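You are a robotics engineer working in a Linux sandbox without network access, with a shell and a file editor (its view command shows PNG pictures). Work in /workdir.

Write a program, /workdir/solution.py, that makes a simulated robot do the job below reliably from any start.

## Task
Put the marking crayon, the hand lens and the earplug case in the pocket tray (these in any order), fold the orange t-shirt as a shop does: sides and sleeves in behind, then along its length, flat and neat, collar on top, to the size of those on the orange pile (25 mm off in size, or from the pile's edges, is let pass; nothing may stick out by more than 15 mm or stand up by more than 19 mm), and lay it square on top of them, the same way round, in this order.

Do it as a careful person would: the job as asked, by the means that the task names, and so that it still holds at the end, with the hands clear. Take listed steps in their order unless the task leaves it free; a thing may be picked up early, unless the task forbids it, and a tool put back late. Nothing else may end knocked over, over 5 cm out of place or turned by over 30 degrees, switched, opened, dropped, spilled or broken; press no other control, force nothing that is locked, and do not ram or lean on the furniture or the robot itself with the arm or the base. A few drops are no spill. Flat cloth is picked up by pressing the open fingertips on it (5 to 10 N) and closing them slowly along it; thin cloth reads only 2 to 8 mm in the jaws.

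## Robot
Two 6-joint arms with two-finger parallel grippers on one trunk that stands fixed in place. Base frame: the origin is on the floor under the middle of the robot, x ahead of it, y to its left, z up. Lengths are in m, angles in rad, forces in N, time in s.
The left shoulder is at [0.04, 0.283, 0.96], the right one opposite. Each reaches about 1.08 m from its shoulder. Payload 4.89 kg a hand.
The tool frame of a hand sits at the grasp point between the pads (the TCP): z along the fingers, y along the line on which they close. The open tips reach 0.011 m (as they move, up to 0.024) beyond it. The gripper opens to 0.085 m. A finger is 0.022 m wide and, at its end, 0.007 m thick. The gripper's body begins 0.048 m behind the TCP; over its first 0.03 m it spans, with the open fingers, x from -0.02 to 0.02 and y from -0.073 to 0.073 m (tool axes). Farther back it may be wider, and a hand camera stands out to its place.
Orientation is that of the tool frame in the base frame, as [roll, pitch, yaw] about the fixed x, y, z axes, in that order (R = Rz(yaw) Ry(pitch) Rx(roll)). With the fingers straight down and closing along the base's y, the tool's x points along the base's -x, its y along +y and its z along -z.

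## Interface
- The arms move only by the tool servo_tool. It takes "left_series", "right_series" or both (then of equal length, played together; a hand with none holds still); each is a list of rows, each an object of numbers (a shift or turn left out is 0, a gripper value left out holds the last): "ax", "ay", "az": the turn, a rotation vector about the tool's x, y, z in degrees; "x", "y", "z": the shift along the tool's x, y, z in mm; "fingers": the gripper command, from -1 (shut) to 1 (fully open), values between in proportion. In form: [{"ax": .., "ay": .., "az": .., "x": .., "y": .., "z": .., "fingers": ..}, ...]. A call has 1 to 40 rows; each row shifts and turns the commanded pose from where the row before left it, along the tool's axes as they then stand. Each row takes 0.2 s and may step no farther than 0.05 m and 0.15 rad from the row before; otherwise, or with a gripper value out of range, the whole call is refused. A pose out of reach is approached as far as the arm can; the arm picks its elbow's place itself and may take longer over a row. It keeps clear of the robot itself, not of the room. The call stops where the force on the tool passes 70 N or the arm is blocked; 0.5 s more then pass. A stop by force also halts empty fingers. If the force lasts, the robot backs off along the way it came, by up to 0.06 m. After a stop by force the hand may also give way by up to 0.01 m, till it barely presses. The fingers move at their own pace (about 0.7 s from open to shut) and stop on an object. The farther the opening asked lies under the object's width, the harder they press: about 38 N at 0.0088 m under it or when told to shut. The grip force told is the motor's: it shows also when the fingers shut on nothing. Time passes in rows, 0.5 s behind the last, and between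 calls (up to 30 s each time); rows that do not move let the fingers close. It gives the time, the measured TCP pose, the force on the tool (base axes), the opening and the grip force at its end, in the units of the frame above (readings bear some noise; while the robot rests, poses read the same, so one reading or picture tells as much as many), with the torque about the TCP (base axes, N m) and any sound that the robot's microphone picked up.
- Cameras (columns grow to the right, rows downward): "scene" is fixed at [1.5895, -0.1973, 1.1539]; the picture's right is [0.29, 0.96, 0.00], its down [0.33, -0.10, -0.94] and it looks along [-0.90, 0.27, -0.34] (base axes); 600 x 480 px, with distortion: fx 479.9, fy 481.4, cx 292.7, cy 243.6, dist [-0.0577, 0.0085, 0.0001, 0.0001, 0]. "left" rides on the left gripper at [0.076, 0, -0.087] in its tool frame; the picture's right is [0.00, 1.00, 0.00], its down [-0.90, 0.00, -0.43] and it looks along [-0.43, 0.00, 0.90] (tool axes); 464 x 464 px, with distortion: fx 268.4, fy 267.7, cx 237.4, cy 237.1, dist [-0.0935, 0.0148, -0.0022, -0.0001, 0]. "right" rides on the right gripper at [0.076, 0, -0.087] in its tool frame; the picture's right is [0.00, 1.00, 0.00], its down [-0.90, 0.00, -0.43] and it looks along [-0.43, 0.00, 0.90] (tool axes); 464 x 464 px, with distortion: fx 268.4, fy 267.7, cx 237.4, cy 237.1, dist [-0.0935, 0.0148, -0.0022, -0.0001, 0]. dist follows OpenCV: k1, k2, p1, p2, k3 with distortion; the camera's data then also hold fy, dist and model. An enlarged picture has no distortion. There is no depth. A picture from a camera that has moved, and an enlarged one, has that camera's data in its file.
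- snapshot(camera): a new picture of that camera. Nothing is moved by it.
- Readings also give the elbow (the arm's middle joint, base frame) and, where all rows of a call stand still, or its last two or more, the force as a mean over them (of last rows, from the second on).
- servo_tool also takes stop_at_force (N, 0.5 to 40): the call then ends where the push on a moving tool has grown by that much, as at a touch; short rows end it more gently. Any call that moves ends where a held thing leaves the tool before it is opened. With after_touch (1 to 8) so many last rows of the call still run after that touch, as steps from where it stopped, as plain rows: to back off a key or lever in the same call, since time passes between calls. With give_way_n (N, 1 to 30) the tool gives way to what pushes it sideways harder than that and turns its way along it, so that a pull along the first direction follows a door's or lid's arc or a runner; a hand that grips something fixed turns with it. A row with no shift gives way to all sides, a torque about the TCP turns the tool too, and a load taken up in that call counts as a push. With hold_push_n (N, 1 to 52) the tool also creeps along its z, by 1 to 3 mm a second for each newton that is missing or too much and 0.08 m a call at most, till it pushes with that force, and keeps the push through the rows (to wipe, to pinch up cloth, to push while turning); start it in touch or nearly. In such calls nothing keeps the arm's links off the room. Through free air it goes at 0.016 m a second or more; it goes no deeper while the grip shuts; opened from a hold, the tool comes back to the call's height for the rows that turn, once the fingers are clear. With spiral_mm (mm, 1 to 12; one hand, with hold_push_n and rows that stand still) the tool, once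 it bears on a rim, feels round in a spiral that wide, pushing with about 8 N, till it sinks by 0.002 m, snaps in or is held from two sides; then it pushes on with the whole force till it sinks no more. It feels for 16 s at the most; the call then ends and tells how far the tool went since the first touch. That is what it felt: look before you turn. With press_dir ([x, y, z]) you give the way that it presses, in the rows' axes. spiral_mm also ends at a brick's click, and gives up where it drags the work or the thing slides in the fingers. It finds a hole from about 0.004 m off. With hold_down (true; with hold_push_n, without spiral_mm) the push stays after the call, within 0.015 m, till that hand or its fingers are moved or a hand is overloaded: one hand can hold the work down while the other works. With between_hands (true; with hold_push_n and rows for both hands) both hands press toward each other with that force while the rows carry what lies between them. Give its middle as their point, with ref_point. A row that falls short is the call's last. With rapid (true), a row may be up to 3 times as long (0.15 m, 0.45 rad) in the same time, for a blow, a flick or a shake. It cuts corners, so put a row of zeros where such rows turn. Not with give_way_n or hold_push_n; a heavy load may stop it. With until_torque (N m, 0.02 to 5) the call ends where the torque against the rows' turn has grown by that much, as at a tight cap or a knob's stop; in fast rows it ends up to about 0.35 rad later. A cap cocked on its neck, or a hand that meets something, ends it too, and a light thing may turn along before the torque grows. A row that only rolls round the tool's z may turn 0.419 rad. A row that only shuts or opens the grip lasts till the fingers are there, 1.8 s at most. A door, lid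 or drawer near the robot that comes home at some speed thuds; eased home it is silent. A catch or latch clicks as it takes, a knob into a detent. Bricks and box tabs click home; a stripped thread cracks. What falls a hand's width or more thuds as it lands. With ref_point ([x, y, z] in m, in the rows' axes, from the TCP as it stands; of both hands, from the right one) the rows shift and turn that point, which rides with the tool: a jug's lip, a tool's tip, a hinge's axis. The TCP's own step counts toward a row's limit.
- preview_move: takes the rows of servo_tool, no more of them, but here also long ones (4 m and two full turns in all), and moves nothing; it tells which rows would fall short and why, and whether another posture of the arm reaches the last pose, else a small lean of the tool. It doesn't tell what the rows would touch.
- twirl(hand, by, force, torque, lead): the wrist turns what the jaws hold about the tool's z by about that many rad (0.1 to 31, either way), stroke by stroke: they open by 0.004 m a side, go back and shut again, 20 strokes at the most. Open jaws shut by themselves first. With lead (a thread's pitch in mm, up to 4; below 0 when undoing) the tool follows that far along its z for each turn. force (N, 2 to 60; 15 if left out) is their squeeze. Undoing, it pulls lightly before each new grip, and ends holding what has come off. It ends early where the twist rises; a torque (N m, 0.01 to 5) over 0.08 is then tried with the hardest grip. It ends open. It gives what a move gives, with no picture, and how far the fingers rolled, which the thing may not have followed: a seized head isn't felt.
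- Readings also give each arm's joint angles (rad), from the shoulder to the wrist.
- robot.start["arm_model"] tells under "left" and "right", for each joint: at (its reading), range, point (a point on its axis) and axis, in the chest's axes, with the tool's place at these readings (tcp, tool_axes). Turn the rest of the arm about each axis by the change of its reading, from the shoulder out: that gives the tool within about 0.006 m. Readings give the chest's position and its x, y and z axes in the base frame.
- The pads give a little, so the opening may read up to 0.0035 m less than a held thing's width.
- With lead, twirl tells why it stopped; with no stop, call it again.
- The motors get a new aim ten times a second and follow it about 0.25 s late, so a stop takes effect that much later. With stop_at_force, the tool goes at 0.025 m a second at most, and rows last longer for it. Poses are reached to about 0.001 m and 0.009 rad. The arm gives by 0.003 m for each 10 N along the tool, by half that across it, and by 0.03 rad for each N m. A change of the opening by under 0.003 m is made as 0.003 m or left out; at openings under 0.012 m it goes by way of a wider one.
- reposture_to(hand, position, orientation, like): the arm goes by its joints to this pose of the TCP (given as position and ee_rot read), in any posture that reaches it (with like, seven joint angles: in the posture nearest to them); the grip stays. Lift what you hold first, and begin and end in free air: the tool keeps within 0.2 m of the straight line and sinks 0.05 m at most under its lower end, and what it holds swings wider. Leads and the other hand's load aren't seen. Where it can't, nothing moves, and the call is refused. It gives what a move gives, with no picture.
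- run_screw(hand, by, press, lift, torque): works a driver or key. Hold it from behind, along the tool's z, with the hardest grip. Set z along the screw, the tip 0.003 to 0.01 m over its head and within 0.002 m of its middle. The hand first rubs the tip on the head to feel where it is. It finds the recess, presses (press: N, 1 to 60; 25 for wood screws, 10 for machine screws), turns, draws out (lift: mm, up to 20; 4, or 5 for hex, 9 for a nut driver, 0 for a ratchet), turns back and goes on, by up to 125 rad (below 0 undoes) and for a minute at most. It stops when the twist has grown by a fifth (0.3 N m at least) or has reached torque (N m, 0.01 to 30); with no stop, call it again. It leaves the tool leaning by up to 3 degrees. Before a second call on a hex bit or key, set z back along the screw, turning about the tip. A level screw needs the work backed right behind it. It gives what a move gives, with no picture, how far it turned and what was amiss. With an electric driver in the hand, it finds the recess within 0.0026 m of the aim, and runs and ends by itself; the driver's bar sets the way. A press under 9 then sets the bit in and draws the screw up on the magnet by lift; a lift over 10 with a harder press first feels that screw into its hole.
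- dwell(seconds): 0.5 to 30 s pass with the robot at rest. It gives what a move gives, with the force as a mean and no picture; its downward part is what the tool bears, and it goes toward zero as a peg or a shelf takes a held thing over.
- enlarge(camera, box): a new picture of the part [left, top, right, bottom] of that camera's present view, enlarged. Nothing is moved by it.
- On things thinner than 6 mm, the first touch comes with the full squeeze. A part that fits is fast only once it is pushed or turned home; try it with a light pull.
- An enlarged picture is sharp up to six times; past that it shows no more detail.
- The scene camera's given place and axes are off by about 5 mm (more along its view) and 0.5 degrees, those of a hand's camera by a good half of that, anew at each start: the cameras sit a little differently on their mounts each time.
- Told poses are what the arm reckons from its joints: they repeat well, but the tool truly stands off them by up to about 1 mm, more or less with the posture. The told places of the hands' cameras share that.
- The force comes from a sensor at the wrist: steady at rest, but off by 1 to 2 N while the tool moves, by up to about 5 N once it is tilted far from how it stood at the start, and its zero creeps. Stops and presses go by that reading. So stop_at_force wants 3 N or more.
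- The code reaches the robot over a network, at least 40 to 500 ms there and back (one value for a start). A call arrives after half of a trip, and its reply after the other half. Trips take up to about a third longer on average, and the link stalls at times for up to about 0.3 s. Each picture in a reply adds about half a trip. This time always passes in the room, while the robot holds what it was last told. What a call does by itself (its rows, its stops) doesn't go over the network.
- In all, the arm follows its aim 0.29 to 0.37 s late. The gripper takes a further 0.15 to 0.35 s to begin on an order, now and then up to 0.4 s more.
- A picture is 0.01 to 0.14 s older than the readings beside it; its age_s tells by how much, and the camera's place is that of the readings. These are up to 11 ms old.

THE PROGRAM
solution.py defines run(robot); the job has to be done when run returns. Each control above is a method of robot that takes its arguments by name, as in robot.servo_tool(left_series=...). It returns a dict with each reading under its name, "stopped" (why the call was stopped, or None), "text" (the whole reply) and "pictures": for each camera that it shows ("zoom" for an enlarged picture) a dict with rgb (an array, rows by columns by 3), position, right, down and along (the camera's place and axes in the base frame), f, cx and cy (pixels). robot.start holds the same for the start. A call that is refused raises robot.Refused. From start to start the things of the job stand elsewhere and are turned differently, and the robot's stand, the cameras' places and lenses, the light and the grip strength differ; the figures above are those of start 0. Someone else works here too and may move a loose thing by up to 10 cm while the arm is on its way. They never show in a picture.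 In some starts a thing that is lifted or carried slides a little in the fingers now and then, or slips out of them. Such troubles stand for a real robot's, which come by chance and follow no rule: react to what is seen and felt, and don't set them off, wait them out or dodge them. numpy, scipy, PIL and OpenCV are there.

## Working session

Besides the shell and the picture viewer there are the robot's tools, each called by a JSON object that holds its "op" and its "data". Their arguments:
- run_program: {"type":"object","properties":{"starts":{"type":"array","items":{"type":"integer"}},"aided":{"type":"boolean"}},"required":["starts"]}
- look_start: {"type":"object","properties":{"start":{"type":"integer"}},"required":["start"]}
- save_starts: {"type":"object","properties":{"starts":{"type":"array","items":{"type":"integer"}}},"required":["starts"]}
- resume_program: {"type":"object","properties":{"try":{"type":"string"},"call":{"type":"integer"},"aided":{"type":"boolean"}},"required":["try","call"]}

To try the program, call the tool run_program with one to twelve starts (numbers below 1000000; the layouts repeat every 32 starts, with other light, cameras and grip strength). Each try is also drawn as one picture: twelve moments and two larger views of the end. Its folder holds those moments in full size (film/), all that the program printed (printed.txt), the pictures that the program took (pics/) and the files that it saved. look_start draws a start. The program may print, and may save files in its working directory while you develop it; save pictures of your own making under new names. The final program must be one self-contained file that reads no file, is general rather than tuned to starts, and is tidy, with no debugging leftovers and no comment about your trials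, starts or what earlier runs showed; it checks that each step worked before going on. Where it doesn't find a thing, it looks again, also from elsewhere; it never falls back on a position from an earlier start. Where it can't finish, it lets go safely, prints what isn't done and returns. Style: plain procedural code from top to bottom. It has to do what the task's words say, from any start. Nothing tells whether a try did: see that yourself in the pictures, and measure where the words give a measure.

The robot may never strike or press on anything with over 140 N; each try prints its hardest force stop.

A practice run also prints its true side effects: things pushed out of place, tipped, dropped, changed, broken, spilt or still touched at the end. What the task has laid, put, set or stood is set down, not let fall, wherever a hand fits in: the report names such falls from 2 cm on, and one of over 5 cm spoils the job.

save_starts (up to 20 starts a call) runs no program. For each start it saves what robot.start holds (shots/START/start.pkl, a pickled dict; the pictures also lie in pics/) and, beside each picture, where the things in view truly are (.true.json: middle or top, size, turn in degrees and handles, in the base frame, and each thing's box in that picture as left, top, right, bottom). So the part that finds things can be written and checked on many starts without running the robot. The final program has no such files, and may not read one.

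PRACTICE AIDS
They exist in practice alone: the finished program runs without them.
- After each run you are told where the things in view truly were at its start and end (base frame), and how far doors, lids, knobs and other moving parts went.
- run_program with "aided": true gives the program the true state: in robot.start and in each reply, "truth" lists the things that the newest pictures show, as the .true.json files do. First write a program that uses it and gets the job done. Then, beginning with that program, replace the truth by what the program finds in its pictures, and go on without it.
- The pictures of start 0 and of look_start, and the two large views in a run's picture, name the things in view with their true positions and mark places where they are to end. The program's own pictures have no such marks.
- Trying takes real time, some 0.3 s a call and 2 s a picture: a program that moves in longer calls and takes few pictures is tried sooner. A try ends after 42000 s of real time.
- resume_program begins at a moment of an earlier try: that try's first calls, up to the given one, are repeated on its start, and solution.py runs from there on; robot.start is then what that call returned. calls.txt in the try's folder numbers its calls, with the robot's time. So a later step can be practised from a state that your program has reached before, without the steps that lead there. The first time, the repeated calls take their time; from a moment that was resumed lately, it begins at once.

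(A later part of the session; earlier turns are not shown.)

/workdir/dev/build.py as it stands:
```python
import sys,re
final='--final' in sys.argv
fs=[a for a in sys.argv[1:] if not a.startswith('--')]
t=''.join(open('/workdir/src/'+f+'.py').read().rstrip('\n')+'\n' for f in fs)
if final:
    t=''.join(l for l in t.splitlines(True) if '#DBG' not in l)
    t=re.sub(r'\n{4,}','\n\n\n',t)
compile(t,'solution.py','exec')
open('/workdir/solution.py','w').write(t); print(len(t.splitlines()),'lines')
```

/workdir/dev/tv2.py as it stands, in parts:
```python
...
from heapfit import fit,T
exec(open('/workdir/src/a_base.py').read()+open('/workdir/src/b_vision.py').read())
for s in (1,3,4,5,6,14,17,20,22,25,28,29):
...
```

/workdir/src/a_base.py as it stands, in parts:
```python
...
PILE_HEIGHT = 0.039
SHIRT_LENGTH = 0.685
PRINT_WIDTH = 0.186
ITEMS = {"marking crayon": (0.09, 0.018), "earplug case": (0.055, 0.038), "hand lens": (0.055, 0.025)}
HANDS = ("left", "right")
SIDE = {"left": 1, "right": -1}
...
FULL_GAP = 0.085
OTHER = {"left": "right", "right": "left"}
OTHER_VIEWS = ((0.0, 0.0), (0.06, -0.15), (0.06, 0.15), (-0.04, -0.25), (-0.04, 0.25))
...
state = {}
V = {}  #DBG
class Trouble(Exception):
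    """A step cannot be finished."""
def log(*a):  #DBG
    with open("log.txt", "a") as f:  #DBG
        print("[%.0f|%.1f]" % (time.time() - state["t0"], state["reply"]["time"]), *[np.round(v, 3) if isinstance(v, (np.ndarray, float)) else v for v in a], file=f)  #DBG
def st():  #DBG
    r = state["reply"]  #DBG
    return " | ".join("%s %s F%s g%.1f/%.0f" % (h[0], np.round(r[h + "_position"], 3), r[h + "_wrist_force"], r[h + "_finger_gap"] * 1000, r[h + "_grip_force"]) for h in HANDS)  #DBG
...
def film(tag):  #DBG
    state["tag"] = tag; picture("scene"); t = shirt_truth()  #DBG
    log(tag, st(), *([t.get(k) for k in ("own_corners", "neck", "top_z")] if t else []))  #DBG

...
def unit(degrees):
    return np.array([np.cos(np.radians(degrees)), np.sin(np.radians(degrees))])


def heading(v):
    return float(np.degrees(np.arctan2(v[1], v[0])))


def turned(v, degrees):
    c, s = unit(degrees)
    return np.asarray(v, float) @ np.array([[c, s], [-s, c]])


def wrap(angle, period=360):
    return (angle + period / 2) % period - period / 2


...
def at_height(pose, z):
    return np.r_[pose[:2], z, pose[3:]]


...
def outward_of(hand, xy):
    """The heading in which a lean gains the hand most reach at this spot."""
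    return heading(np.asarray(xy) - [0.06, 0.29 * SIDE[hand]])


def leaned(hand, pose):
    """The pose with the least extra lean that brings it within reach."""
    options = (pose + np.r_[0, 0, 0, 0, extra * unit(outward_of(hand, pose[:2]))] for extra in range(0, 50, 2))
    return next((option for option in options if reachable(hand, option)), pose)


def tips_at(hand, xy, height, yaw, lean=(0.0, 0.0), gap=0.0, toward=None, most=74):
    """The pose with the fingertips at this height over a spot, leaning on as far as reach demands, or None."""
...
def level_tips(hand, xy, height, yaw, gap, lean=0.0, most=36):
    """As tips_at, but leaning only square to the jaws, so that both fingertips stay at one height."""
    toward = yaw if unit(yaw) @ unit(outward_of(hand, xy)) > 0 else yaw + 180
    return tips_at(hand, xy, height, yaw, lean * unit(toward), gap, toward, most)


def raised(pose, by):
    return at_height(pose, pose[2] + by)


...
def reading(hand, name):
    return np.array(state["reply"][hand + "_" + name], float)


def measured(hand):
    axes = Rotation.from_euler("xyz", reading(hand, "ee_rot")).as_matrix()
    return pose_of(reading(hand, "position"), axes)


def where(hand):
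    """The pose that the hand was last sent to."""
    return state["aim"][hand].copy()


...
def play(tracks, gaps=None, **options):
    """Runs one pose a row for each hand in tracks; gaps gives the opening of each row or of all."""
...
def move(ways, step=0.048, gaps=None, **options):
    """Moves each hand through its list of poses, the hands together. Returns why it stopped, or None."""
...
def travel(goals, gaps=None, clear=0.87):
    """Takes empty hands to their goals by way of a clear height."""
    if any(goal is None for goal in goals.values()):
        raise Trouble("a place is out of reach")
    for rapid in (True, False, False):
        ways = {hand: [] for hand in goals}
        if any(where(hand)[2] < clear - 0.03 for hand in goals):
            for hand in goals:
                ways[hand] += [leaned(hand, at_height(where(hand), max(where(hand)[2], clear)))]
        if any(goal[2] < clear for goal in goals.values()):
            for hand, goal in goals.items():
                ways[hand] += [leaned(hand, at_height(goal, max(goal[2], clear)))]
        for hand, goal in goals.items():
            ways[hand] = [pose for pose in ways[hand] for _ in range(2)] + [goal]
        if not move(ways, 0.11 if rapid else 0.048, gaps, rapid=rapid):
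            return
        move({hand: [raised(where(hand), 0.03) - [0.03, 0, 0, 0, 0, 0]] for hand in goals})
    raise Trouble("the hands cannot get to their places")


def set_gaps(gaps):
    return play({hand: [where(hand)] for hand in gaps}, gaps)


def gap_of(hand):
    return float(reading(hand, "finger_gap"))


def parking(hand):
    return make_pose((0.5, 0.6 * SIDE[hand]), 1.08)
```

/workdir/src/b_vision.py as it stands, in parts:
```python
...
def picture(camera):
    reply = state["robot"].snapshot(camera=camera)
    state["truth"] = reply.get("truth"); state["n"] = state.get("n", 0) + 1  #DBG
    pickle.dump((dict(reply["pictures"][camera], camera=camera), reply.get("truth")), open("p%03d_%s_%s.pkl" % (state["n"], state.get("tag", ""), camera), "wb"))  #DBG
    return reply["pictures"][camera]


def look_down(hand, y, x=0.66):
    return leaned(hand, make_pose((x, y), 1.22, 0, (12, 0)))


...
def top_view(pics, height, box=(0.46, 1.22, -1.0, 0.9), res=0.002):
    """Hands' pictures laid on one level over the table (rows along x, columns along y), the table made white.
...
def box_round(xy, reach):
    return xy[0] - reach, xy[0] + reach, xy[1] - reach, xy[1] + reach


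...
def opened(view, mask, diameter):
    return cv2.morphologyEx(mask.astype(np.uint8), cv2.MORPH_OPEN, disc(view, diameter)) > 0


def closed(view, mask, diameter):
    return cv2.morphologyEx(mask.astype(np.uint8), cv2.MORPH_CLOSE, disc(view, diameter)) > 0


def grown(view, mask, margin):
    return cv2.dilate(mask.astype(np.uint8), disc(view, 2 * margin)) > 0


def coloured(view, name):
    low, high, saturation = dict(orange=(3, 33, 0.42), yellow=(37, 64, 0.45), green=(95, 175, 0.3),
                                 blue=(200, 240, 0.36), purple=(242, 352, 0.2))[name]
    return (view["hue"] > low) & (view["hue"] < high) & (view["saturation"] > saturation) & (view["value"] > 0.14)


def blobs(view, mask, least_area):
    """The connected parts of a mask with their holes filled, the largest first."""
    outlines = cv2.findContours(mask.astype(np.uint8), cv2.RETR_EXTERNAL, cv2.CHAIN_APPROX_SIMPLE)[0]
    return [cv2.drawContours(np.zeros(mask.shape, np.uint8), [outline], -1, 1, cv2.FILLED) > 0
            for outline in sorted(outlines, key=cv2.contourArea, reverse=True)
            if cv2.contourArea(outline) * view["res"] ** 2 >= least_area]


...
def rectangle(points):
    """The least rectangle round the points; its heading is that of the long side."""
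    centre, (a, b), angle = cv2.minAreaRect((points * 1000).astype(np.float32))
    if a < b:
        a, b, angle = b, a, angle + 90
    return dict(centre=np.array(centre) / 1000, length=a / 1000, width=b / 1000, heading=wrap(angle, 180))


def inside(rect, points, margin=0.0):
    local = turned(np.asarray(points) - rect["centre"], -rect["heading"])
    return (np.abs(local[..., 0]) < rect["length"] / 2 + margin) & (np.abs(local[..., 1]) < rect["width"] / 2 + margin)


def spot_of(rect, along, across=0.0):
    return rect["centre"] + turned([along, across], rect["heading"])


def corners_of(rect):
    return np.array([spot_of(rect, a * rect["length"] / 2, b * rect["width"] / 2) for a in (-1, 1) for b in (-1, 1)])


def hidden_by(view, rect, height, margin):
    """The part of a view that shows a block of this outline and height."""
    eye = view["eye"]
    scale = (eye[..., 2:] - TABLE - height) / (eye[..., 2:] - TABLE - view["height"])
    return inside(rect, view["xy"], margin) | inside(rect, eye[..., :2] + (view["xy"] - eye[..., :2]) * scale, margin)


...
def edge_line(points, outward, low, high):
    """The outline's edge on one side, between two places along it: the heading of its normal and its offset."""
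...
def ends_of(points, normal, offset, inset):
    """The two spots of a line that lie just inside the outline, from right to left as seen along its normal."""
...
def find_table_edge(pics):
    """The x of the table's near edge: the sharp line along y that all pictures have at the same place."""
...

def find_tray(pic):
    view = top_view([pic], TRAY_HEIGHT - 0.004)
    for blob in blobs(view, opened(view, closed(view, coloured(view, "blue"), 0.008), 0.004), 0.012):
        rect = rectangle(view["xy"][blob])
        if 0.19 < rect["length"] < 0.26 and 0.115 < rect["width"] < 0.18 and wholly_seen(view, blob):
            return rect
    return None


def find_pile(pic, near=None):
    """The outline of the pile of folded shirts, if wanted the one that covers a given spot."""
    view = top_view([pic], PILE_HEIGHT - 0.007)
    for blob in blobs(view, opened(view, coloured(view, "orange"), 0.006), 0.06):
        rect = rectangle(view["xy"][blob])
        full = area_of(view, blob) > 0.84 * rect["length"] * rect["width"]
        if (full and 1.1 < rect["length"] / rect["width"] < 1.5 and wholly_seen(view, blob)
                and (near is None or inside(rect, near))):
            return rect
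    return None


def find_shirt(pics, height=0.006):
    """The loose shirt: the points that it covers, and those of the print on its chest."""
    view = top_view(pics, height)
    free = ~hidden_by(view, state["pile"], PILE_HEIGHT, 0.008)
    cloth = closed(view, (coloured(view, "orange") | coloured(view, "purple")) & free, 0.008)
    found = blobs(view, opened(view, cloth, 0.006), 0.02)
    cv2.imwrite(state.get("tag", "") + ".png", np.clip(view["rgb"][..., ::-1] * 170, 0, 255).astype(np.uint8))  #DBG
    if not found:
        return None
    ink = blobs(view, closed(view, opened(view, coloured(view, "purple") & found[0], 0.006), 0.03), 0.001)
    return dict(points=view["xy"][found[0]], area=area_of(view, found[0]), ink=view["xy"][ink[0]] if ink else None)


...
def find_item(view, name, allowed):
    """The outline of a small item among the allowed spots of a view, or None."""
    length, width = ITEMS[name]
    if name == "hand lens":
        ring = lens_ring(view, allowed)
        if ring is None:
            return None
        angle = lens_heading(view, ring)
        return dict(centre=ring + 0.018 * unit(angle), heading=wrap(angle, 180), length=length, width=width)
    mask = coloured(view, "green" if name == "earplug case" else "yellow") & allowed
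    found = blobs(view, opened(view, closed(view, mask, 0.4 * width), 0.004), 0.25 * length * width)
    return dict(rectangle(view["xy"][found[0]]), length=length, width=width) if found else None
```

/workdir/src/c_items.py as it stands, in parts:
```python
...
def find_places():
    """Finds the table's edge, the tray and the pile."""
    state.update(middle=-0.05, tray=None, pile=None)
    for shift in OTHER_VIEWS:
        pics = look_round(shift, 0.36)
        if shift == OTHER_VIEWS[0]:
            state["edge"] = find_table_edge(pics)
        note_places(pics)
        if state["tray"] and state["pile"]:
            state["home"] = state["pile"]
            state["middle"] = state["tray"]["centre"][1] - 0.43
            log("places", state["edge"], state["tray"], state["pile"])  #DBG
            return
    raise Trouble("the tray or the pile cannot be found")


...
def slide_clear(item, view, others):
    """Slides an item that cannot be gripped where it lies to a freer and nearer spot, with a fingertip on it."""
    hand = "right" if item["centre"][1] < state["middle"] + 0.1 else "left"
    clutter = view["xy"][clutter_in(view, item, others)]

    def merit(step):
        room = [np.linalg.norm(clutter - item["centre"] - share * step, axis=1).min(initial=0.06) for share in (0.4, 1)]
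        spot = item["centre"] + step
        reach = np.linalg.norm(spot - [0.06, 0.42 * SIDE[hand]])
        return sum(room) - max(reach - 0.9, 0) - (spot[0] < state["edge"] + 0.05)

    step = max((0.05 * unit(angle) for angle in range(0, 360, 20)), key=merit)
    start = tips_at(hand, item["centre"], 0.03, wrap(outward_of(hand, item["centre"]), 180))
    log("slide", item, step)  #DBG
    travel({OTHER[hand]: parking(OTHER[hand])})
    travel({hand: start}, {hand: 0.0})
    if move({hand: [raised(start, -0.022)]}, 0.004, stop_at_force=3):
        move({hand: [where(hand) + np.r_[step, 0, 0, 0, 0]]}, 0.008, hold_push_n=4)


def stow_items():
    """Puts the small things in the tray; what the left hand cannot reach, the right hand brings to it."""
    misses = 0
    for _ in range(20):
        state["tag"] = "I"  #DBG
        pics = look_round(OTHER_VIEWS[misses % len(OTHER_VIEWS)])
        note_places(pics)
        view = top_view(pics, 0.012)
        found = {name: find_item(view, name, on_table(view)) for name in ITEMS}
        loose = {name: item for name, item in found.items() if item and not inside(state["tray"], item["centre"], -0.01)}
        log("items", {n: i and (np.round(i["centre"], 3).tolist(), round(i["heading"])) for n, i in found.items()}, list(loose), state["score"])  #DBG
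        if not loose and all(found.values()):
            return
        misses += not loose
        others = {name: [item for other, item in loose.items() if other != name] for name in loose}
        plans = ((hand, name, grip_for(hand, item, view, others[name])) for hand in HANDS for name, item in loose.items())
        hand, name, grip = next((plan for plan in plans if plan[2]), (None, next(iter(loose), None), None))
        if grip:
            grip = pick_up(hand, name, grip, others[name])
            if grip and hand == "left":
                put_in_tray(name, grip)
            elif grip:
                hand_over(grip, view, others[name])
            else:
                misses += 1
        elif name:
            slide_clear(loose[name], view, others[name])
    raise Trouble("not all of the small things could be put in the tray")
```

View /workdir/tmp/a.png

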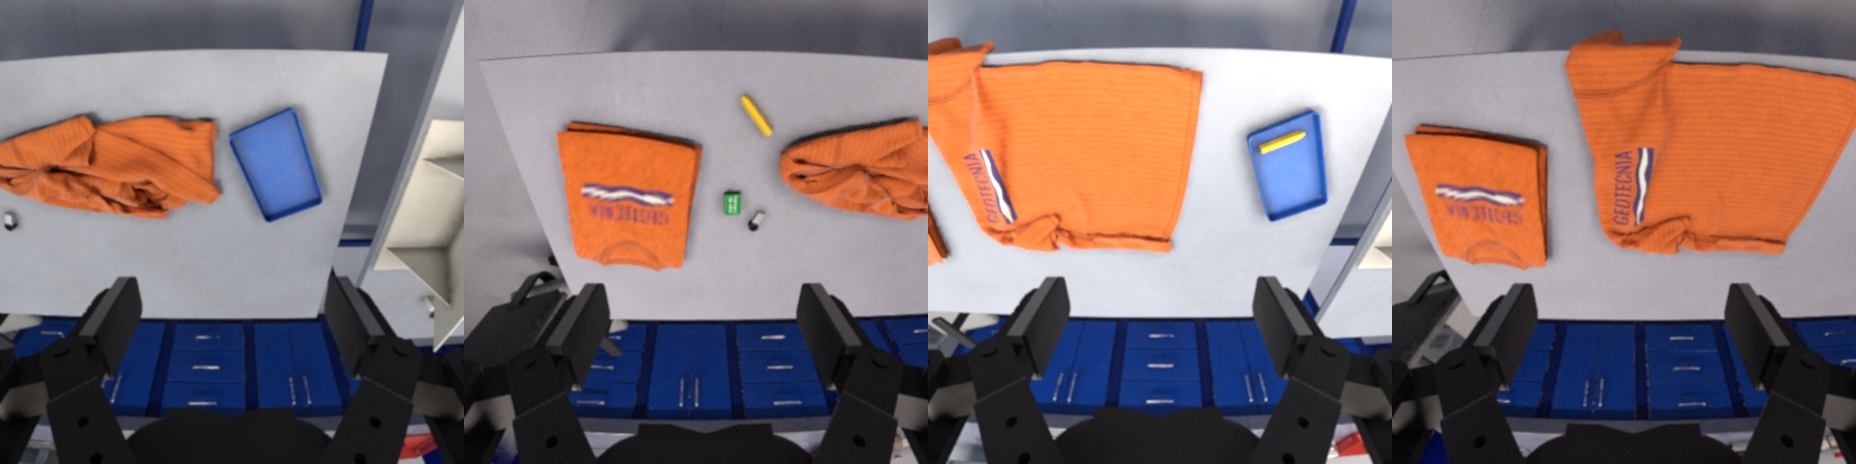

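```bash
cd /workdir && cp src/d_cloth.py src/d_cloth_old.py && cat > src/d_cloth.py <<'E'


# ---------------------------------------------------------------- making room


def look_over(xy, hand=None):
    """A picture from high over a spot, with the other hand out of the way."""
    hand = hand or ("left" if xy[1] > 0.05 else "right")
    travel({hand: look_down(hand, xy[1], min(xy[0] - 0.13, 0.7)), OTHER[hand]: parking(OTHER[hand])},
           {hand: FULL_GAP for hand in HANDS})
    return picture(hand)


def tray_side():
    return corners_of(state["tray"])[:, 1].min()


def pile_side():
    return corners_of(state["pile"])[:, 1].max()


def look_at_tray(expected):
    for shift in OTHER_VIEWS:
        tray = find_tray(look_over(expected + np.multiply(shift, 0.5), "left"))
        log("tray", tray)  #DBG
        if tray:
            state["tray"] = tray
            return
    raise Trouble("the tray cannot be made out")


def look_at_pile(expected, beside=None):
    for shift in OTHER_VIEWS:
        pile = find_pile(look_over(expected + np.multiply(shift, 0.5), "right"), expected, beside)
        log("pile", pile)  #DBG
        if pile:
            state["pile"] = pile
            return
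    raise Trouble("the pile cannot be made out")


def draw_tray(goal):
    """Slides the tray sideways toward a spot, with the shut fingers inside its leading wall."""
    for _ in range(3):
        tray = state["tray"]
        distance = (goal - tray["centre"]) @ unit(tray["heading"] + 90)
        if abs(distance) < 0.015:
            return
        way = np.sign(distance) * unit(tray["heading"] + 90)
        inner = tray["centre"] + (tray["width"] / 2 - 0.024) * way
        poses = [tips_at("left", spot, 0.013, tray["heading"]) for spot in (inner, inner + (abs(distance) + 0.01) * way)]
        if any(pose is None for pose in poses):
            return
        travel({"left": leaned("left", raised(poses[0], 0.03))}, {"left": 0.0})
        if not move({"left": [poses[0]]}, 0.005, stop_at_force=4):
            move({"left": [poses[1], poses[1] - np.r_[0.006 * way, 0, 0, 0, 0]]}, 0.012)
        log("tray drawn", st())  #DBG
        move({"left": [leaned("left", raised(where("left"), 0.05))]}, 0.025)
        look_at_tray(goal)


def draw_pile(goal, beside=None):
    """Slides the bare pile to a spot, with the open fingertips pressed on its middle."""
    for _ in range(3):
        centre = state["pile"]["centre"]
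        if np.linalg.norm(goal - centre) < 0.012:
            return
        poses = [level_tips("right", spot, PILE_HEIGHT + 0.008, 0, FULL_GAP) for spot in (centre, goal)]
        if any(pose is None for pose in poses):
            raise Trouble("the pile is out of reach")
        lean = max(np.linalg.norm(pose[4:]) for pose in poses)
        travel({"left": parking("left")})
        travel({"right": level_tips("right", centre, PILE_HEIGHT + 0.008, 0, FULL_GAP, lean)}, {"right": FULL_GAP})
        play({"right": [where("right")] * 6}, hold_push_n=9)
        step = (goal - centre) * (1 + 0.005 / np.linalg.norm(goal - centre))
        move({"right": [where("right") + np.r_[step, 0, 0, 0, 0]]}, 0.02, hold_push_n=9)
        log("drawn", st())  #DBG
        look_at_pile(goal, beside)


def push_pile_home():
    """Pushes the pile back to where it stood, with the fingertips against its foot."""
    home = state["home"]["pile"]
    for _ in range(5):
        pile = state["pile"]
        error = turned(home["centre"] - pile["centre"], -home["heading"])
        if np.abs(error).max() < 0.015 and abs(pile["heading"] - home["heading"]) < 12:
            return
        sideways = abs(error[1]) > 0.015
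        face = (90 if error[1] > 0 else -90) if sideways else (0 if error[0] > 0 else 180)
        local = turned(error, -face)
        local[1] = np.clip(local[1], -0.25 * local[0], 0.25 * local[0])
        way, depth = home["heading"] + face, pile["width" if sideways else "length"] / 2
        step = turned(local, way)
        touch = pile["centre"] - turned([depth + 0.008, depth * local[1] / max(local[0], 0.01)], way)
        spots = (touch - 0.035 * unit(way), touch + step + 0.004 * unit(way))
        poses = [tips_at("right", spot, 0.005, wrap(way, 180), 24 * unit(way), FULL_GAP, way, 10) for spot in spots]
        log("push", error, poses)  #DBG
        if any(pose is None for pose in poses):
            return
        travel({"right": raised(poses[0], 0.03)}, {"right": FULL_GAP})
        move({"right": [poses[0]]}, 0.015)
        move({"right": [poses[1]]}, 0.018)
        log("pushed", st())  #DBG
        move({"right": [where("right") - np.r_[0.03 * unit(way), -0.01, 0, 0, 0]]})
        look_at_pile(pile["centre"] + step)


def make_room():
    """Slides the tray, and if need be the pile, aside, so that the spread shirt fits where both hands reach it."""
    tray = state["tray"]
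    hem = np.clip(pile_side() + SHIRT_LENGTH + 0.03, 0.33, 0.36)
    shift = min(hem + 0.035 - tray_side(), state["ends"][1] - 0.075 - tray["centre"][1], 0.16)
    if shift > 0.025:
        way = unit(tray["heading"] + 90)
        draw_tray(tray["centre"] + way * shift / way[1])
    hem = min(hem, tray_side() - 0.03)
    shift = min(pile_side() + SHIRT_LENGTH + 0.025 - hem, state["pile"]["centre"][1] - state["ends"][0] - 0.075)
    log("room", hem, shift, state["ends"])  #DBG
    if shift > 0.012:
        draw_pile(state["pile"]["centre"] - [0, shift])
    state["hem"] = min(max(hem, pile_side() + SHIRT_LENGTH + 0.015), tray_side() - 0.02)


# ---------------------------------------------------------------- handling cloth
# Both hands hold the cloth along a line. A stage of that line is [x, y, height of its middle, half its
# length, heading from the right hand to the left, height of the left hand over the middle, lean (2)].


def stage(centre, height, half, direction=90.0, tilt=0.0, lean=(0.0, 0.0)):
    return np.r_[centre, height, half, direction, tilt, lean]


def stage_between(left, right):
    """The stage with the fingertips at these two points (x, y, height)."""
    line = np.subtract(left, right)
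    middle = np.add(left, right) / 2
    return stage(middle[:2], middle[2], np.linalg.norm(line[:2]) / 2, heading(line) % 360, line[2] / 2)


def cloth_held():
    return all(gap_of(hand) > 0.0012 for hand in HANDS)


def pinch_pose(hand, spot, height, yaw, gap, lean):
    """Both fingertips level on a spot; the jaws are turned a little where the hand would not reach otherwise."""
    toward = np.sign(wrap(outward_of(hand, spot) - yaw, 180))
    poses = (level_tips(hand, spot, height, yaw + toward * twist, gap, lean) for twist in (0, 12, 24, 36))
    pose = next((pose for pose in poses if pose is not None), None)
    if pose is None:
        raise Trouble("the cloth lies out of reach")
    return pose


def pinch(spots, yaws, heights, gaps, leans=(0, 0), press=9):
    """Pinches up the cloth at two spots (left, right). Returns the hold, or None with both hands open again."""
    poses = {hand: pinch_pose(hand, spots[i], heights[i], yaws[i], gaps[i], leans[i]) for i, hand in enumerate(HANDS)}
    log("pinch", np.round(spots, 3).tolist(), [np.round(p, 2).tolist() for p in poses.values()])  #DBG
    travel({hand: leaned(hand, raised(pose, 0.045)) for hand, pose in poses.items()}, dict(zip(HANDS, gaps)))
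    move({hand: [pose] for hand, pose in poses.items()}, 0.025)
    if press:
        play({hand: [where(hand)] * 3 for hand in HANDS}, hold_push_n=press)
    log("down", st())  #DBG
    set_gaps({hand: 0.0 for hand in HANDS})
    log("shut", st())  #DBG
    play({hand: [raised(where(hand), rise) for rise in (0.008, 0.018, 0.019, 0.02, 0.021, 0.022)] for hand in HANDS},
         {hand: [0, 0, 0.0034, 0.0034, 0, 0] for hand in HANDS})
    log("held", st())  #DBG
    for _ in range(3):
        weak = [hand for hand in HANDS if reading(hand, "grip_force") < 12]
        if not weak:
            break
        play({hand: [raised(where(hand), rise) for rise in (0.0005, 0.001, 0.0015, 0.001, 0.0005, 0.0)] for hand in weak},
             {hand: [0.0034, 0.0034, 0.0034, 0, 0, 0] for hand in weak})
        log("again", st())  #DBG
    if not cloth_held():
        move({hand: [raised(where(hand), -0.012)] for hand in HANDS})
        let_go(np.zeros(2))
        return None
    at = stage_between(*[np.r_[spot, where(hand)[2] - poses[hand][2] + height] for spot, height, hand in zip(spots, heights, HANDS)])
    at[4] = wrap(at[4] - 90) + 90
    return dict(stage=at, twist=[poses[hand][3] - at[4] for hand in HANDS], lean=[turned(poses[hand][4:], -at[4]) for hand in HANDS])


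def hold_poses(hold, at):
    poses = {}
    for i, hand in enumerate(HANDS):
        xy = at[:2] + SIDE[hand] * at[3] * unit(at[4])
        poses[hand] = tips_at(hand, xy, at[2] + SIDE[hand] * at[5], hold["twist"][i] + at[4], turned(hold["lean"][i], at[4]) + at[6:])
    return poses


def can_hold(hold, at):
    return all(pose is not None for pose in hold_poses(hold, at).values())


def carry(hold, stages, step=0.042):
    """Takes the held line through the stages."""
    way, before = [], hold["stage"]
    for goal in stages:
        count = max(1, int(np.ceil(max(np.linalg.norm((goal - before)[:3]) / step, abs(goal[4] - before[4]) / 6))))
        way += [before + (goal - before) * (i + 1) / count for i in range(count)]
        before = goal
    poses = [hold_poses(hold, at) for at in way]
    if any(pose is None for pair in poses for pose in pair.values()):
        log("UNREACHABLE", np.array(stages))  #DBG
        raise Trouble("the cloth would have to be carried out of reach")
    stopped = move({hand: [pair[hand] for pair in poses] for hand in HANDS}, 0.0495)
    if stopped or not cloth_held():
        raise Trouble("the cloth slipped or the hands were stopped")
    hold["stage"] = way[-1]


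def pull_taut(hold, step, most):
    """Moves the hands apart until the cloth between them draws. Returns half their distance."""
    for _ in range(most):
        pull = (reading("right", "wrist_force") - reading("left", "wrist_force"))[:2] @ unit(hold["stage"][4]) / 2
        log("taut", hold["stage"][3] * 2, pull)  #DBG
        if pull > 1.8:
            break
        carry(hold, [hold["stage"] + [0, 0, 0, step / 2, 0, 0, 0, 0]])
    return hold["stage"][3]


def let_go(wipe, rise=0.012):
    """Opens both hands and draws them off the cloth, outward and up."""
    play({hand: [raised(where(hand), up) for up in (0.0005, 0.001, 0.0015, 0.002)] for hand in HANDS},
         {hand: 0.03 for hand in HANDS})
    move({hand: [leaned(hand, where(hand) + np.r_[wipe, up, 0, 0, 0]) for up in (rise, 0.06)] for hand in HANDS}, 0.03)


def look_at_shirt(xy=None, height=0.006):
    xy = np.array([state["edge"] + 0.2, state["hem"] - SHIRT_LENGTH / 2]) if xy is None else xy
    for shift in OTHER_VIEWS:
        shirt = find_shirt([look_over(xy + shift)], height)
        film(state["tag"])  #DBG
        if shirt:
            return shirt
    raise Trouble("the shirt cannot be found")


def draw_over_edge(hold, y, far, direction=90.0):
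    """Lowers the hanging shirt before the table and draws it flat over the table's edge."""
    edge, half = state["edge"], hold["stage"][3]
    while not can_hold(hold, stage((far + 0.035, y), 0.008, half, direction)) and far > edge + 0.3:
        far -= 0.005
    carry(hold, [stage((edge - 0.12, y), 0.1, half), stage((edge + 0.02, y), 0.05, half),
                 stage((edge + 0.27, y), 0.025, half, direction), stage((far, y), 0.008, half, direction)], 0.048)
    log("laid", where("left"), where("right"))  #DBG


# ---------------------------------------------------------------- folding


def spread_heap(shirt):
    """Lifts the heap by a shoulder and the hem corner of that side, and draws it flat, face up."""
    points = shirt["points"]
    middle = points.mean(0)
    axis = heading(np.linalg.svd(points - middle, full_matrices=False)[2][0]) % 180
    local = turned(points - middle, -axis)
    along = local[:, 0].min() + V["d"]
    shoulder = middle + turned([along, local[np.abs(local[:, 0] - along) < 0.006, 1].max() - 0.022], axis)
    reach = local @ unit(-35)
    corner = middle + turned(local[reach > reach.max() - 0.025].mean(0), axis)
    hold = pinch((corner, shoulder), (axis - 180, axis), (0.003, V["h"]), (0.03, 0.04), press=0)
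    if not hold:
        return
    edge, y = state["edge"], state["hem"] - 0.335
    hold["twist"] = [-180.0, 0.0]
    carry(hold, [hold["stage"] + [0, 0, 0.13, 0, 0, 0, 0, 0], stage((edge + 0.04, y), 0.5, 0.26), stage((edge - 0.13, y), 0.46, 0.27)], 0.048)
    half = pull_taut(hold, 0.016, 9)
    film("Ahang")  #DBG
    draw_over_edge(hold, state["hem"] - 0.02 - half, edge + 0.385, V["adir"])
    let_go(np.array([0.015, 0.0]))


def fold_first_side(shirt):
    """Hangs the shirt from its near fold line, so that this side falls behind, and draws it flat, face down."""
    points, edge = shirt["points"], state["edge"]
    near = points[:, 0].min()
    way, hem = edge_line(points, 90, -near - 0.34, -near - 0.1)
    offset = np.percentile(shirt["ink"] @ unit(way + 90), 99.5) + state["size"][1] / 2 - PRINT_WIDTH / 2
    log("hem", way, hem, offset)  #DBG
    hold = pinch(ends_of(points, way + 90, offset, 0.017), (way - 180, way), (0.008, 0.008), (0.04, 0.04))
    if not hold:
        return
    x, half = hold["stage"][0], hold["stage"][3]
    y = state["hem"] - 0.017 - half
    carry(hold, [stage((x + 0.05, y), 0.15, half), stage((x + 0.05, y), 0.42, half), stage((edge - 0.12, y), 0.48, half + 0.002)], 0.048)
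    pull_taut(hold, 0.005, 5)
    film("Bhang")  #DBG
    draw_over_edge(hold, y, edge + V["far"])
    let_go(np.array([V["wipe"], 0.0]), 0.004)


def fold_second_side(shirt):
    """Takes the open side by its hem corner and its sleeve, draws the shirt to the table's edge and folds that side over."""
    points, edge, gap = shirt["points"], state["edge"], 0.036
    top, hem = points[:, 1].min(), points[:, 1].max()
    way, far = edge_line(points, 0, top + 0.08, hem - 0.04)
    side = np.percentile(points[points[:, 1] > hem - 0.1] @ unit(way), 1)
    corner = ends_of(points, way, side + 0.015, 0.02)[1]
    outer = np.percentile(points[points[:, 1] < top + 0.3] @ unit(way), 1)
    sleeve = ends_of(points, way, max(outer + 0.03, np.array([edge + 0.028, top + 0.14]) @ unit(way)), 0.026)[0]
    local = turned([corner, sleeve], -way)
    radius = far - state["size"][1] - local[:, 0] - gap / 2
    log("second", way, far, side, radius)  #DBG
    hold = pinch((corner, sleeve), (way - 90, way + 90), (0.008, 0.008), (gap, gap))
    if not hold:
        return
    ys = local[:, 1] - local[0, 1] + corner[1]

    def arc(angle, height):
        c, s = unit(angle)
        return stage_between(*[(edge + 0.017 - r * c, y, height + 0.75 * r * s) for r, y in zip(radius, ys)])

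    carry(hold, [arc(0, 0.016)], 0.025)
    carry(hold, [arc(angle, 0.016) for angle in range(12, 181, 12)])
    film("Claid")  #DBG
    let_go(np.array([0.02, 0.0]))


def strip_of(shirt):
    """The shirt with its sides in, as a rectangle from collar to hem, and how far its sides stray from that."""
    points = shirt["points"]
    low, high = points[:, 1].min() + 0.07, points[:, 1].max() - 0.03
    near, far = edge_line(points, 180, -high, -low), edge_line(points, 0, low, high)
    way = (near[0] - 180 + far[0]) / 2 + 90
    local = turned(points, -way)
    ends = local[:, 0].min(), local[:, 0].max()
    slices = [local[np.abs(local[:, 0] - place) < 0.01, 1] for place in np.arange(ends[0] + 0.05, ends[1] - 0.02, 0.02)]
    sides = np.array([(s.min(), s.max()) for s in slices if len(s)])
    typical = np.median(sides, 0)
    log("sides", np.round((sides - typical) * 1000).astype(int).T.tolist())  #DBG
    return dict(centre=turned([np.mean(ends), typical.mean()], way), heading=way, length=ends[1] - ends[0],
                width=typical[1] - typical[0], stray=np.abs(sides - typical).max(), points=points)


def end_spots(strip, end, inset):
    """The far and the near corner of the strip's collar end (0) or hem end (1), this far inside it."""
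    across = strip["heading"] - 90
    middle = strip["centre"] @ unit(across)
    return [ends_of(strip["points"], across, middle + side * (strip["width"] / 2 - 0.026), inset)[end] for side in (1, -1)]


def fold_length(strip):
    """Takes the hem, draws the strip to where both hands reach its collar, and folds the hem over onto the shoulders."""
    length, way, gap = state["size"][0], strip["heading"], 0.055
    hold = pinch(end_spots(strip, 1, 0.016), (way - 90, way - 90), (0.011, 0.011), (gap, gap), (0, 30), 10)
    if not hold:
        return
    start, half, direction = hold["stage"][:2], hold["stage"][3] + 0.001, hold["stage"][4]

    def at(along, height):
        return stage(start + along * unit(way), height, half, direction)

    free = strip["length"] - 0.016 - gap / 2 - length
    shift = max(min(tray_side() - 0.03 - length, -0.1) + 0.5 - start[1], -0.15)
    while not can_hold(hold, at(shift + 0.02, 0.35)) and shift > -0.15:
        shift -= 0.01
    collar = max(shift - 0.5, 0.016 - strip["length"])
    carry(hold, [at(-0.02, 0.16), at(shift, 0.35)], 0.035)
    film("Dlift")  #DBG
    carry(hold, [at(collar + length, free - 0.01), at(collar + 0.19, 0.18)], 0.035)
    state["tag"] = "Dlook"  #DBG
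    view = top_view([picture("right")], 0.008)
    places = (view["xy"] - start) @ unit(way)
    part = coloured(view, "orange") & (np.abs(places - collar) < 0.11) & ~hidden_by(view, state["pile"], PILE_HEIGHT, 0.01)
    found = blobs(view, opened(view, part, 0.006), 0.002)
    log("collar", collar, places[found[0]].min() if found else None, start, shift)  #DBG
    if found:
        collar = places[found[0]].min()
    end = collar + length - free + 0.006
    carry(hold, [at(end + 0.04, 0.08), at(end, 0.026)], 0.03)
    film("Dlaid")  #DBG
    let_go(-0.02 * unit(way))


def bring_pile(packet):
    """Slides the pile beside the folded shirt, where both hands reach over it."""
    pile = state["pile"]
    y = corners_of(packet)[:, 1].min() - 0.035 - (pile_side() - pile["centre"][1])
    for x in np.arange(state["edge"] + 0.2, state["edge"] + 0.09, -0.01):
        corner = np.array([x, y]) + turned([pile["length"] / 2 - 0.03, pile["width"] / 2 - 0.026], pile["heading"])
        if tips_at("left", corner, PILE_HEIGHT + 0.01, pile["heading"] - 90, 30 * unit(pile["heading"] - 90), most=4) is not None:
            break
    draw_pile(np.array([x, y]), packet)


def stack(packet):
    """Takes the folded shirt by shoulders and hem, turns it in the air, and lays it face up on the pile."""
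    way, gap = packet["heading"], V["egap"]
    far, near = end_spots(packet, 0, V["einset"])
    taken = np.mean([far, near], 0) @ unit(way) + gap / 2 - (packet["centre"] @ unit(way) - packet["length"] / 2)
    hang = packet["length"] - taken
    hold = pinch((near, far), (way - 90, way - 90), (0.022, 0.022), (gap, gap), (30, 0), 10)
    if not hold:
        return
    start, half, direction = hold["stage"][:2], hold["stage"][3] + 0.001, hold["stage"][4]
    pile = state["pile"]
    square = pile["heading"] + 90 + direction - way - 90

    def over_pile(along, height):
        return stage(spot_of(pile, along + 0.006 - packet["length"] / 2), PILE_HEIGHT + height, half, square)

    carry(hold, [stage(start + 0.04 * unit(way), 0.14, half, direction), stage(start + 0.1 * unit(way), hang + 0.1, half, direction)], 0.035)
    film("Elift")  #DBG
    carry(hold, [over_pile(-0.025, hang + 0.06)], 0.03)
    film("Ehang")  #DBG
    carry(hold, [over_pile(-0.02, hang - 0.025), over_pile(hang - 0.09, 0.11), over_pile(hang - 0.03, 0.05), over_pile(hang - 0.003, 0.016)], 0.028)
    film("Elaid")  #DBG
    let_go(V["ewipe"] * unit(pile["heading"]), 0.004)
E
cat > src/e_run.py <<'E'


def run(robot):
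    state.update(robot=robot, reply=robot.start, t0=time.time())
    state["aim"] = {hand: measured(hand) for hand in HANDS}
    i = int(os.getcwd().split("start")[-1]) // 32 % 12
    V.update(d=(0.025, 0.045, 0.065)[i % 3], h=(0.018, 0.008)[i // 3 % 2], adir=(90, 84)[i // 6], far=(0.44, 0.42)[i % 2], wipe=(0.02, 0.045)[i // 2 % 2],
             egap=(0.055, 0.07)[i % 2], einset=(0.024, 0.03)[i % 2], ewipe=(0.025, 0.055)[i // 2 % 2])
    log(i, V)
    try:
        find_places()
        state["size"] = (0.361, 0.28)
        try:
            stow_items()
        except Trouble as e:
            log("ITEMS FAIL", e)
        state["tag"] = "R"
        make_room()
        state["tag"] = "H"
        spread_heap(look_at_shirt(np.array([0.8, state["home"]["tray"]["centre"][1] - 0.38]), 0.01))
        state["tag"] = "A"
        fold_first_side(look_at_shirt())
        state["tag"] = "B"
        fold_second_side(look_at_shirt())
        state["tag"] = "C"
        strip = strip_of(look_at_shirt()); log("strip", dict(strip, points=0))
        fold_length(strip)
        state["tag"] = "D"
        packet = strip_of(look_at_shirt(np.array([state["edge"] + 0.16, 0.05]), 0.012)); log("packet", dict(packet, points=0))
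        state["tag"] = "P"
        bring_pile(packet)
        stack(packet)
        for tag in ("E", "F"):
            state["tag"] = tag
            view = top_view([look_over(state["pile"]["centre"], "right")], PILE_HEIGHT + 0.012, (0.4, 1.16, -1.0, 0.9))
            cv2.imwrite(tag + ".png", np.clip(view["rgb"][..., ::-1] * 170, 0, 255).astype(np.uint8)); film(tag)
            if tag == "E":
                push_pile_home()
        draw_tray(state["home"]["tray"]["centre"])
    except Exception:
        import traceback; log("FAIL", traceback.format_exc()[-700:], st()); film("X")
E
python3 - <<'E'
import re
def sub(p,a,b):
    t=open(p).read(); assert a in t,a; open(p,'w').write(t.replace(a,b))
v='/workdir/src/b_vision.py'; c='/workdir/src/c_items.py'; a='/workdir/src/a_base.py'
sub(v,'orange=(3, 33, 0.42)','orange=(3, 36, 0.42)')
sub(v,'''def find_pile(pic, near=None):
    """The outline of the pile of folded shirts, if wanted the one that covers a given spot."""
    view = top_view([pic], PILE_HEIGHT - 0.007)
    for blob in blobs(view, opened(view, coloured(view, "orange"), 0.006), 0.06):''','''def find_pile(pic, near=None, beside=None):
    """The outline of the pile of folded shirts; it is to cover the spot near, and the outline beside is no part of it."""
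    view = top_view([pic], PILE_HEIGHT - 0.007, (0.36, 1.26, -1.1, 0.5))
    mask = coloured(view, "orange") & ~(inside(beside, view["xy"], 0.012) if beside else np.False_)
    for blob in blobs(view, opened(view, mask, 0.006), 0.06):''')
sub(v,'''    ink = blobs(view, closed(view, opened(view, coloured(view, "purple") & found[0], 0.006), 0.03), 0.001)
''','''    red, blue = view["rgb"][..., 0], view["rgb"][..., 2]
    printed = (red < 1.5 * blue) & ~grown(view, ~found[0], 0.008)
    ink = blobs(view, closed(view, opened(view, printed, 0.006), 0.03), 0.001)
''')
sub(v,'''    found = blobs(view, opened(view, closed(view, mask, 0.4 * width), 0.004), 0.25 * length * width)
    return dict(rectangle(view["xy"][found[0]]), length=length, width=width) if found else None''','''    for blob in blobs(view, grown(view, mask, 0.004), 0.3 * length * width):
        rect = rectangle(view["xy"][blob & mask])
        if rect["length"] > 0.45 * length and rect["width"] > 0.4 * width:
            return dict(rect, length=length, width=width)
    return None''')
sub(v,'''def find_tray(pic):''','''def find_table_end(pic, start, side):
    """The y at which the table's top ends, on going outward from start to the left (1) or right (-1)."""
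    view = top_view([pic], 0.0, (state["edge"] + 0.03, state["edge"] + 0.45, start - 0.4, start + 0.4))
    colour = cv2.blur(view["rgb"], (1, 21))
    step = np.abs(colour[:, 3:] - colour[:, :-3]).max(2)
    fair = ndimage.minimum_filter(view["seen"], (21, 9))[:, 2:-1]
    sharp = np.median(np.where(fair, step - ndimage.median_filter(step, (1, 15)), 1), 0)
    beyond = (view["y"][0, 2:-1] - start) * side
    return start + side * beyond[(beyond > 0) & (sharp > 0.02)].min(initial=0.35)


def find_tray(pic):''')
sub(c,'''            state["home"] = state["pile"]
''','''            state["home"] = dict(tray=state["tray"], pile=state["pile"])
            state["ends"] = (find_table_end(pics[1], corners_of(state["pile"])[:, 1].min() - 0.01, -1),
                             find_table_end(pics[0], corners_of(state["tray"])[:, 1].max() + 0.01, 1))
''')
sub(c,'''    start = tips_at(hand, item["centre"], 0.03, wrap(outward_of(hand, item["centre"]), 180))''','''    start = tips_at(hand, item["centre"], 0.06, wrap(outward_of(hand, item["centre"]), 180))''')
sub(c,'''raised(start, -0.022)]}, 0.004''','''raised(start, -0.052)]}, 0.005''')
sub(c,'''    misses = 0
''','''    misses, last_seen = 0, {}
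''')
sub(c,'''        others = {name: [item for other, item in loose.items() if other != name] for name in loose}
''','''        last_seen.update({name: item for name, item in found.items() if item})
        others = {name: [item for other, item in last_seen.items() if other != name] for name in loose}
''')
sub(a,'''        if any(goal[2] < clear for goal in goals.values()):
            for hand, goal in goals.items():
                ways[hand] += [leaned(hand, at_height(goal, max(goal[2], clear)))]
        for hand, goal in goals.items():
            ways[hand] = [pose for pose in ways[hand] for _ in range(2)] + [goal]
        if not move(ways, 0.11 if rapid else 0.048, gaps, rapid=rapid):
            return
''','''        for hand, goal in goals.items():
            ways[hand] = 2 * ways[hand] + [goal if goal[2] >= clear else leaned(hand, at_height(goal, clear))]
        stopped = move(ways, 0.11 if rapid else 0.048, gaps, rapid=rapid)
        if not stopped and any(goal[2] < clear for goal in goals.values()):
            stopped = move({hand: [goal] for hand, goal in goals.items()}, 0.025)
        if not stopped:
            return
''')
E
python3 dev/build.py a_base b_vision c_items d_cloth e_run
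cat > tmp/t.py <<'E'
import sys,glob,pickle,time,os; os.chdir('/workdir/tmp')
exec(open('/workdir/solution.py').read())
state['t0']=0; state['reply']={'time':0}
for d in sorted(glob.glob('/workdir/runs/012_start*')):
    L=lambda f:pickle.load(open(f,'rb'))
    P=[L(glob.glob(d+'/p00%d_*'%k)[0])[0] for k in (1,2)]
    state['edge']=find_table_edge(P); state['tray']=find_tray(P[0]); state['pile']=find_pile(P[1])
    if not(state['tray'] and state['pile']): print(d,'no'); continue
    e=(find_table_end(P[1], corners_of(state["pile"])[:, 1].min() - 0.01, -1),find_table_end(P[0], corners_of(state["tray"])[:, 1].max() + 0.01, 1))
    errs={n:[] for n in ITEMS}; miss={n:0 for n in ITEMS}
    for f in sorted(glob.glob(d+'/p*_I_*')):
        p,t=L(f)
        for th in t or []:
            if th['name'] in('earplug case','marking crayon') and th['centre'][2]<0.756:
                near=p['position'][2]<1.1
                v=top_view([p],0.011,box_round(th['centre'],0.12),0.001 if near else 0.002)
                if not v['seen'][np.linalg.norm(v['xy']-th['centre'][:2],axis=2)<0.05].all(): continue
                it=find_item(v,th['name'],v['seen'])
                if it is None: miss[th['name']]+=1
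                else: errs[th['name']].append((np.linalg.norm(it['centre']-th['centre'][:2])*1000,abs(wrap(it['heading']-th['yaw']-(90 if th['name'][0]=='m' else 0),180))))
    ink=[]
    for f in glob.glob(d+'/p*_A_right*'):
        s=find_shirt([L(f)[0]]); ink=np.round(np.ptp(s['ink'],axis=0),3) if s['ink'] is not None else None
    print(d[-3:],np.round(e,2),round(e[1]-e[0],2),'tray',round(e[1]-state['tray']['centre'][1],2),'pile',round(state['pile']['centre'][1]-e[0],2),{n[0]:(len(errs[n]),miss[n],np.round(np.max(errs[n],0)).tolist()) for n in errs if errs[n]},ink)
E
python3 tmp/t.py
```

```text
1188 lines
rt0 [-0.82  0.58] 1.39 tray 0.19 pile 0.27 {'m': (24, 0, [8.0, 1.0]), 'e': (25, 22, [11.0, 5.0])} []
/workdir/runs/012_start101 no
135 [-0.84  0.47] 1.31 tray 0.18 pile 0.16 {'m': (26, 0, [7.0, 1.0]), 'e': (36, 2, [11.0, 34.0])} []
169 [-0.82  0.57] 1.39 tray 0.18 pile 0.24 {'m': (24, 0, [6.0, 1.0]), 'e': (26, 9, [19.0, 63.0])} [0.186 0.038]
202 [-0.69  0.63] 1.32 tray 0.2 pile 0.16 {'m': (13, 0, [11.0, 1.0]), 'e': (13, 0, [8.0, 1.0])} []
235 [-0.8   0.53] 1.33 tray 0.18 pile 0.16 {'m': (28, 0, [10.0, 1.0]), 'e': (36, 3, [27.0, 77.0])} []
268 [-0.81  0.58] 1.39 tray 0.18 pile 0.21 {'m': (12, 0, [4.0, 0.0]), 'e': (8, 3, [8.0, 2.0])} [0.18  0.044]
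/workdir/runs/012_start301 no
t33 [-0.77  0.62] 1.39 tray 0.19 pile 0.25 {'m': (27, 0, [5.0, 1.0]), 'e': (41, 0, [6.0, 1.0])} [0.184 0.038]
334 [-0.71  0.67] 1.39 tray 0.18 pile 0.26 {'m': (6, 0, [6.0, 0.0]), 'e': (5, 0, [6.0, 0.0])} [0.186 0.036]
367 [-0.81  0.58] 1.39 tray 0.22 pile 0.22 {'m': (18, 0, [9.0, 1.0]), 'e': (32, 5, [19.0, 90.0])} [0.178 0.034]
t66 [-0.76  0.62] 1.39 tray 0.17 pile 0.26 {'m': (18, 0, [5.0, 1.0]), 'e': (44, 0, [6.0, 3.0])} [0.19  0.034]
```

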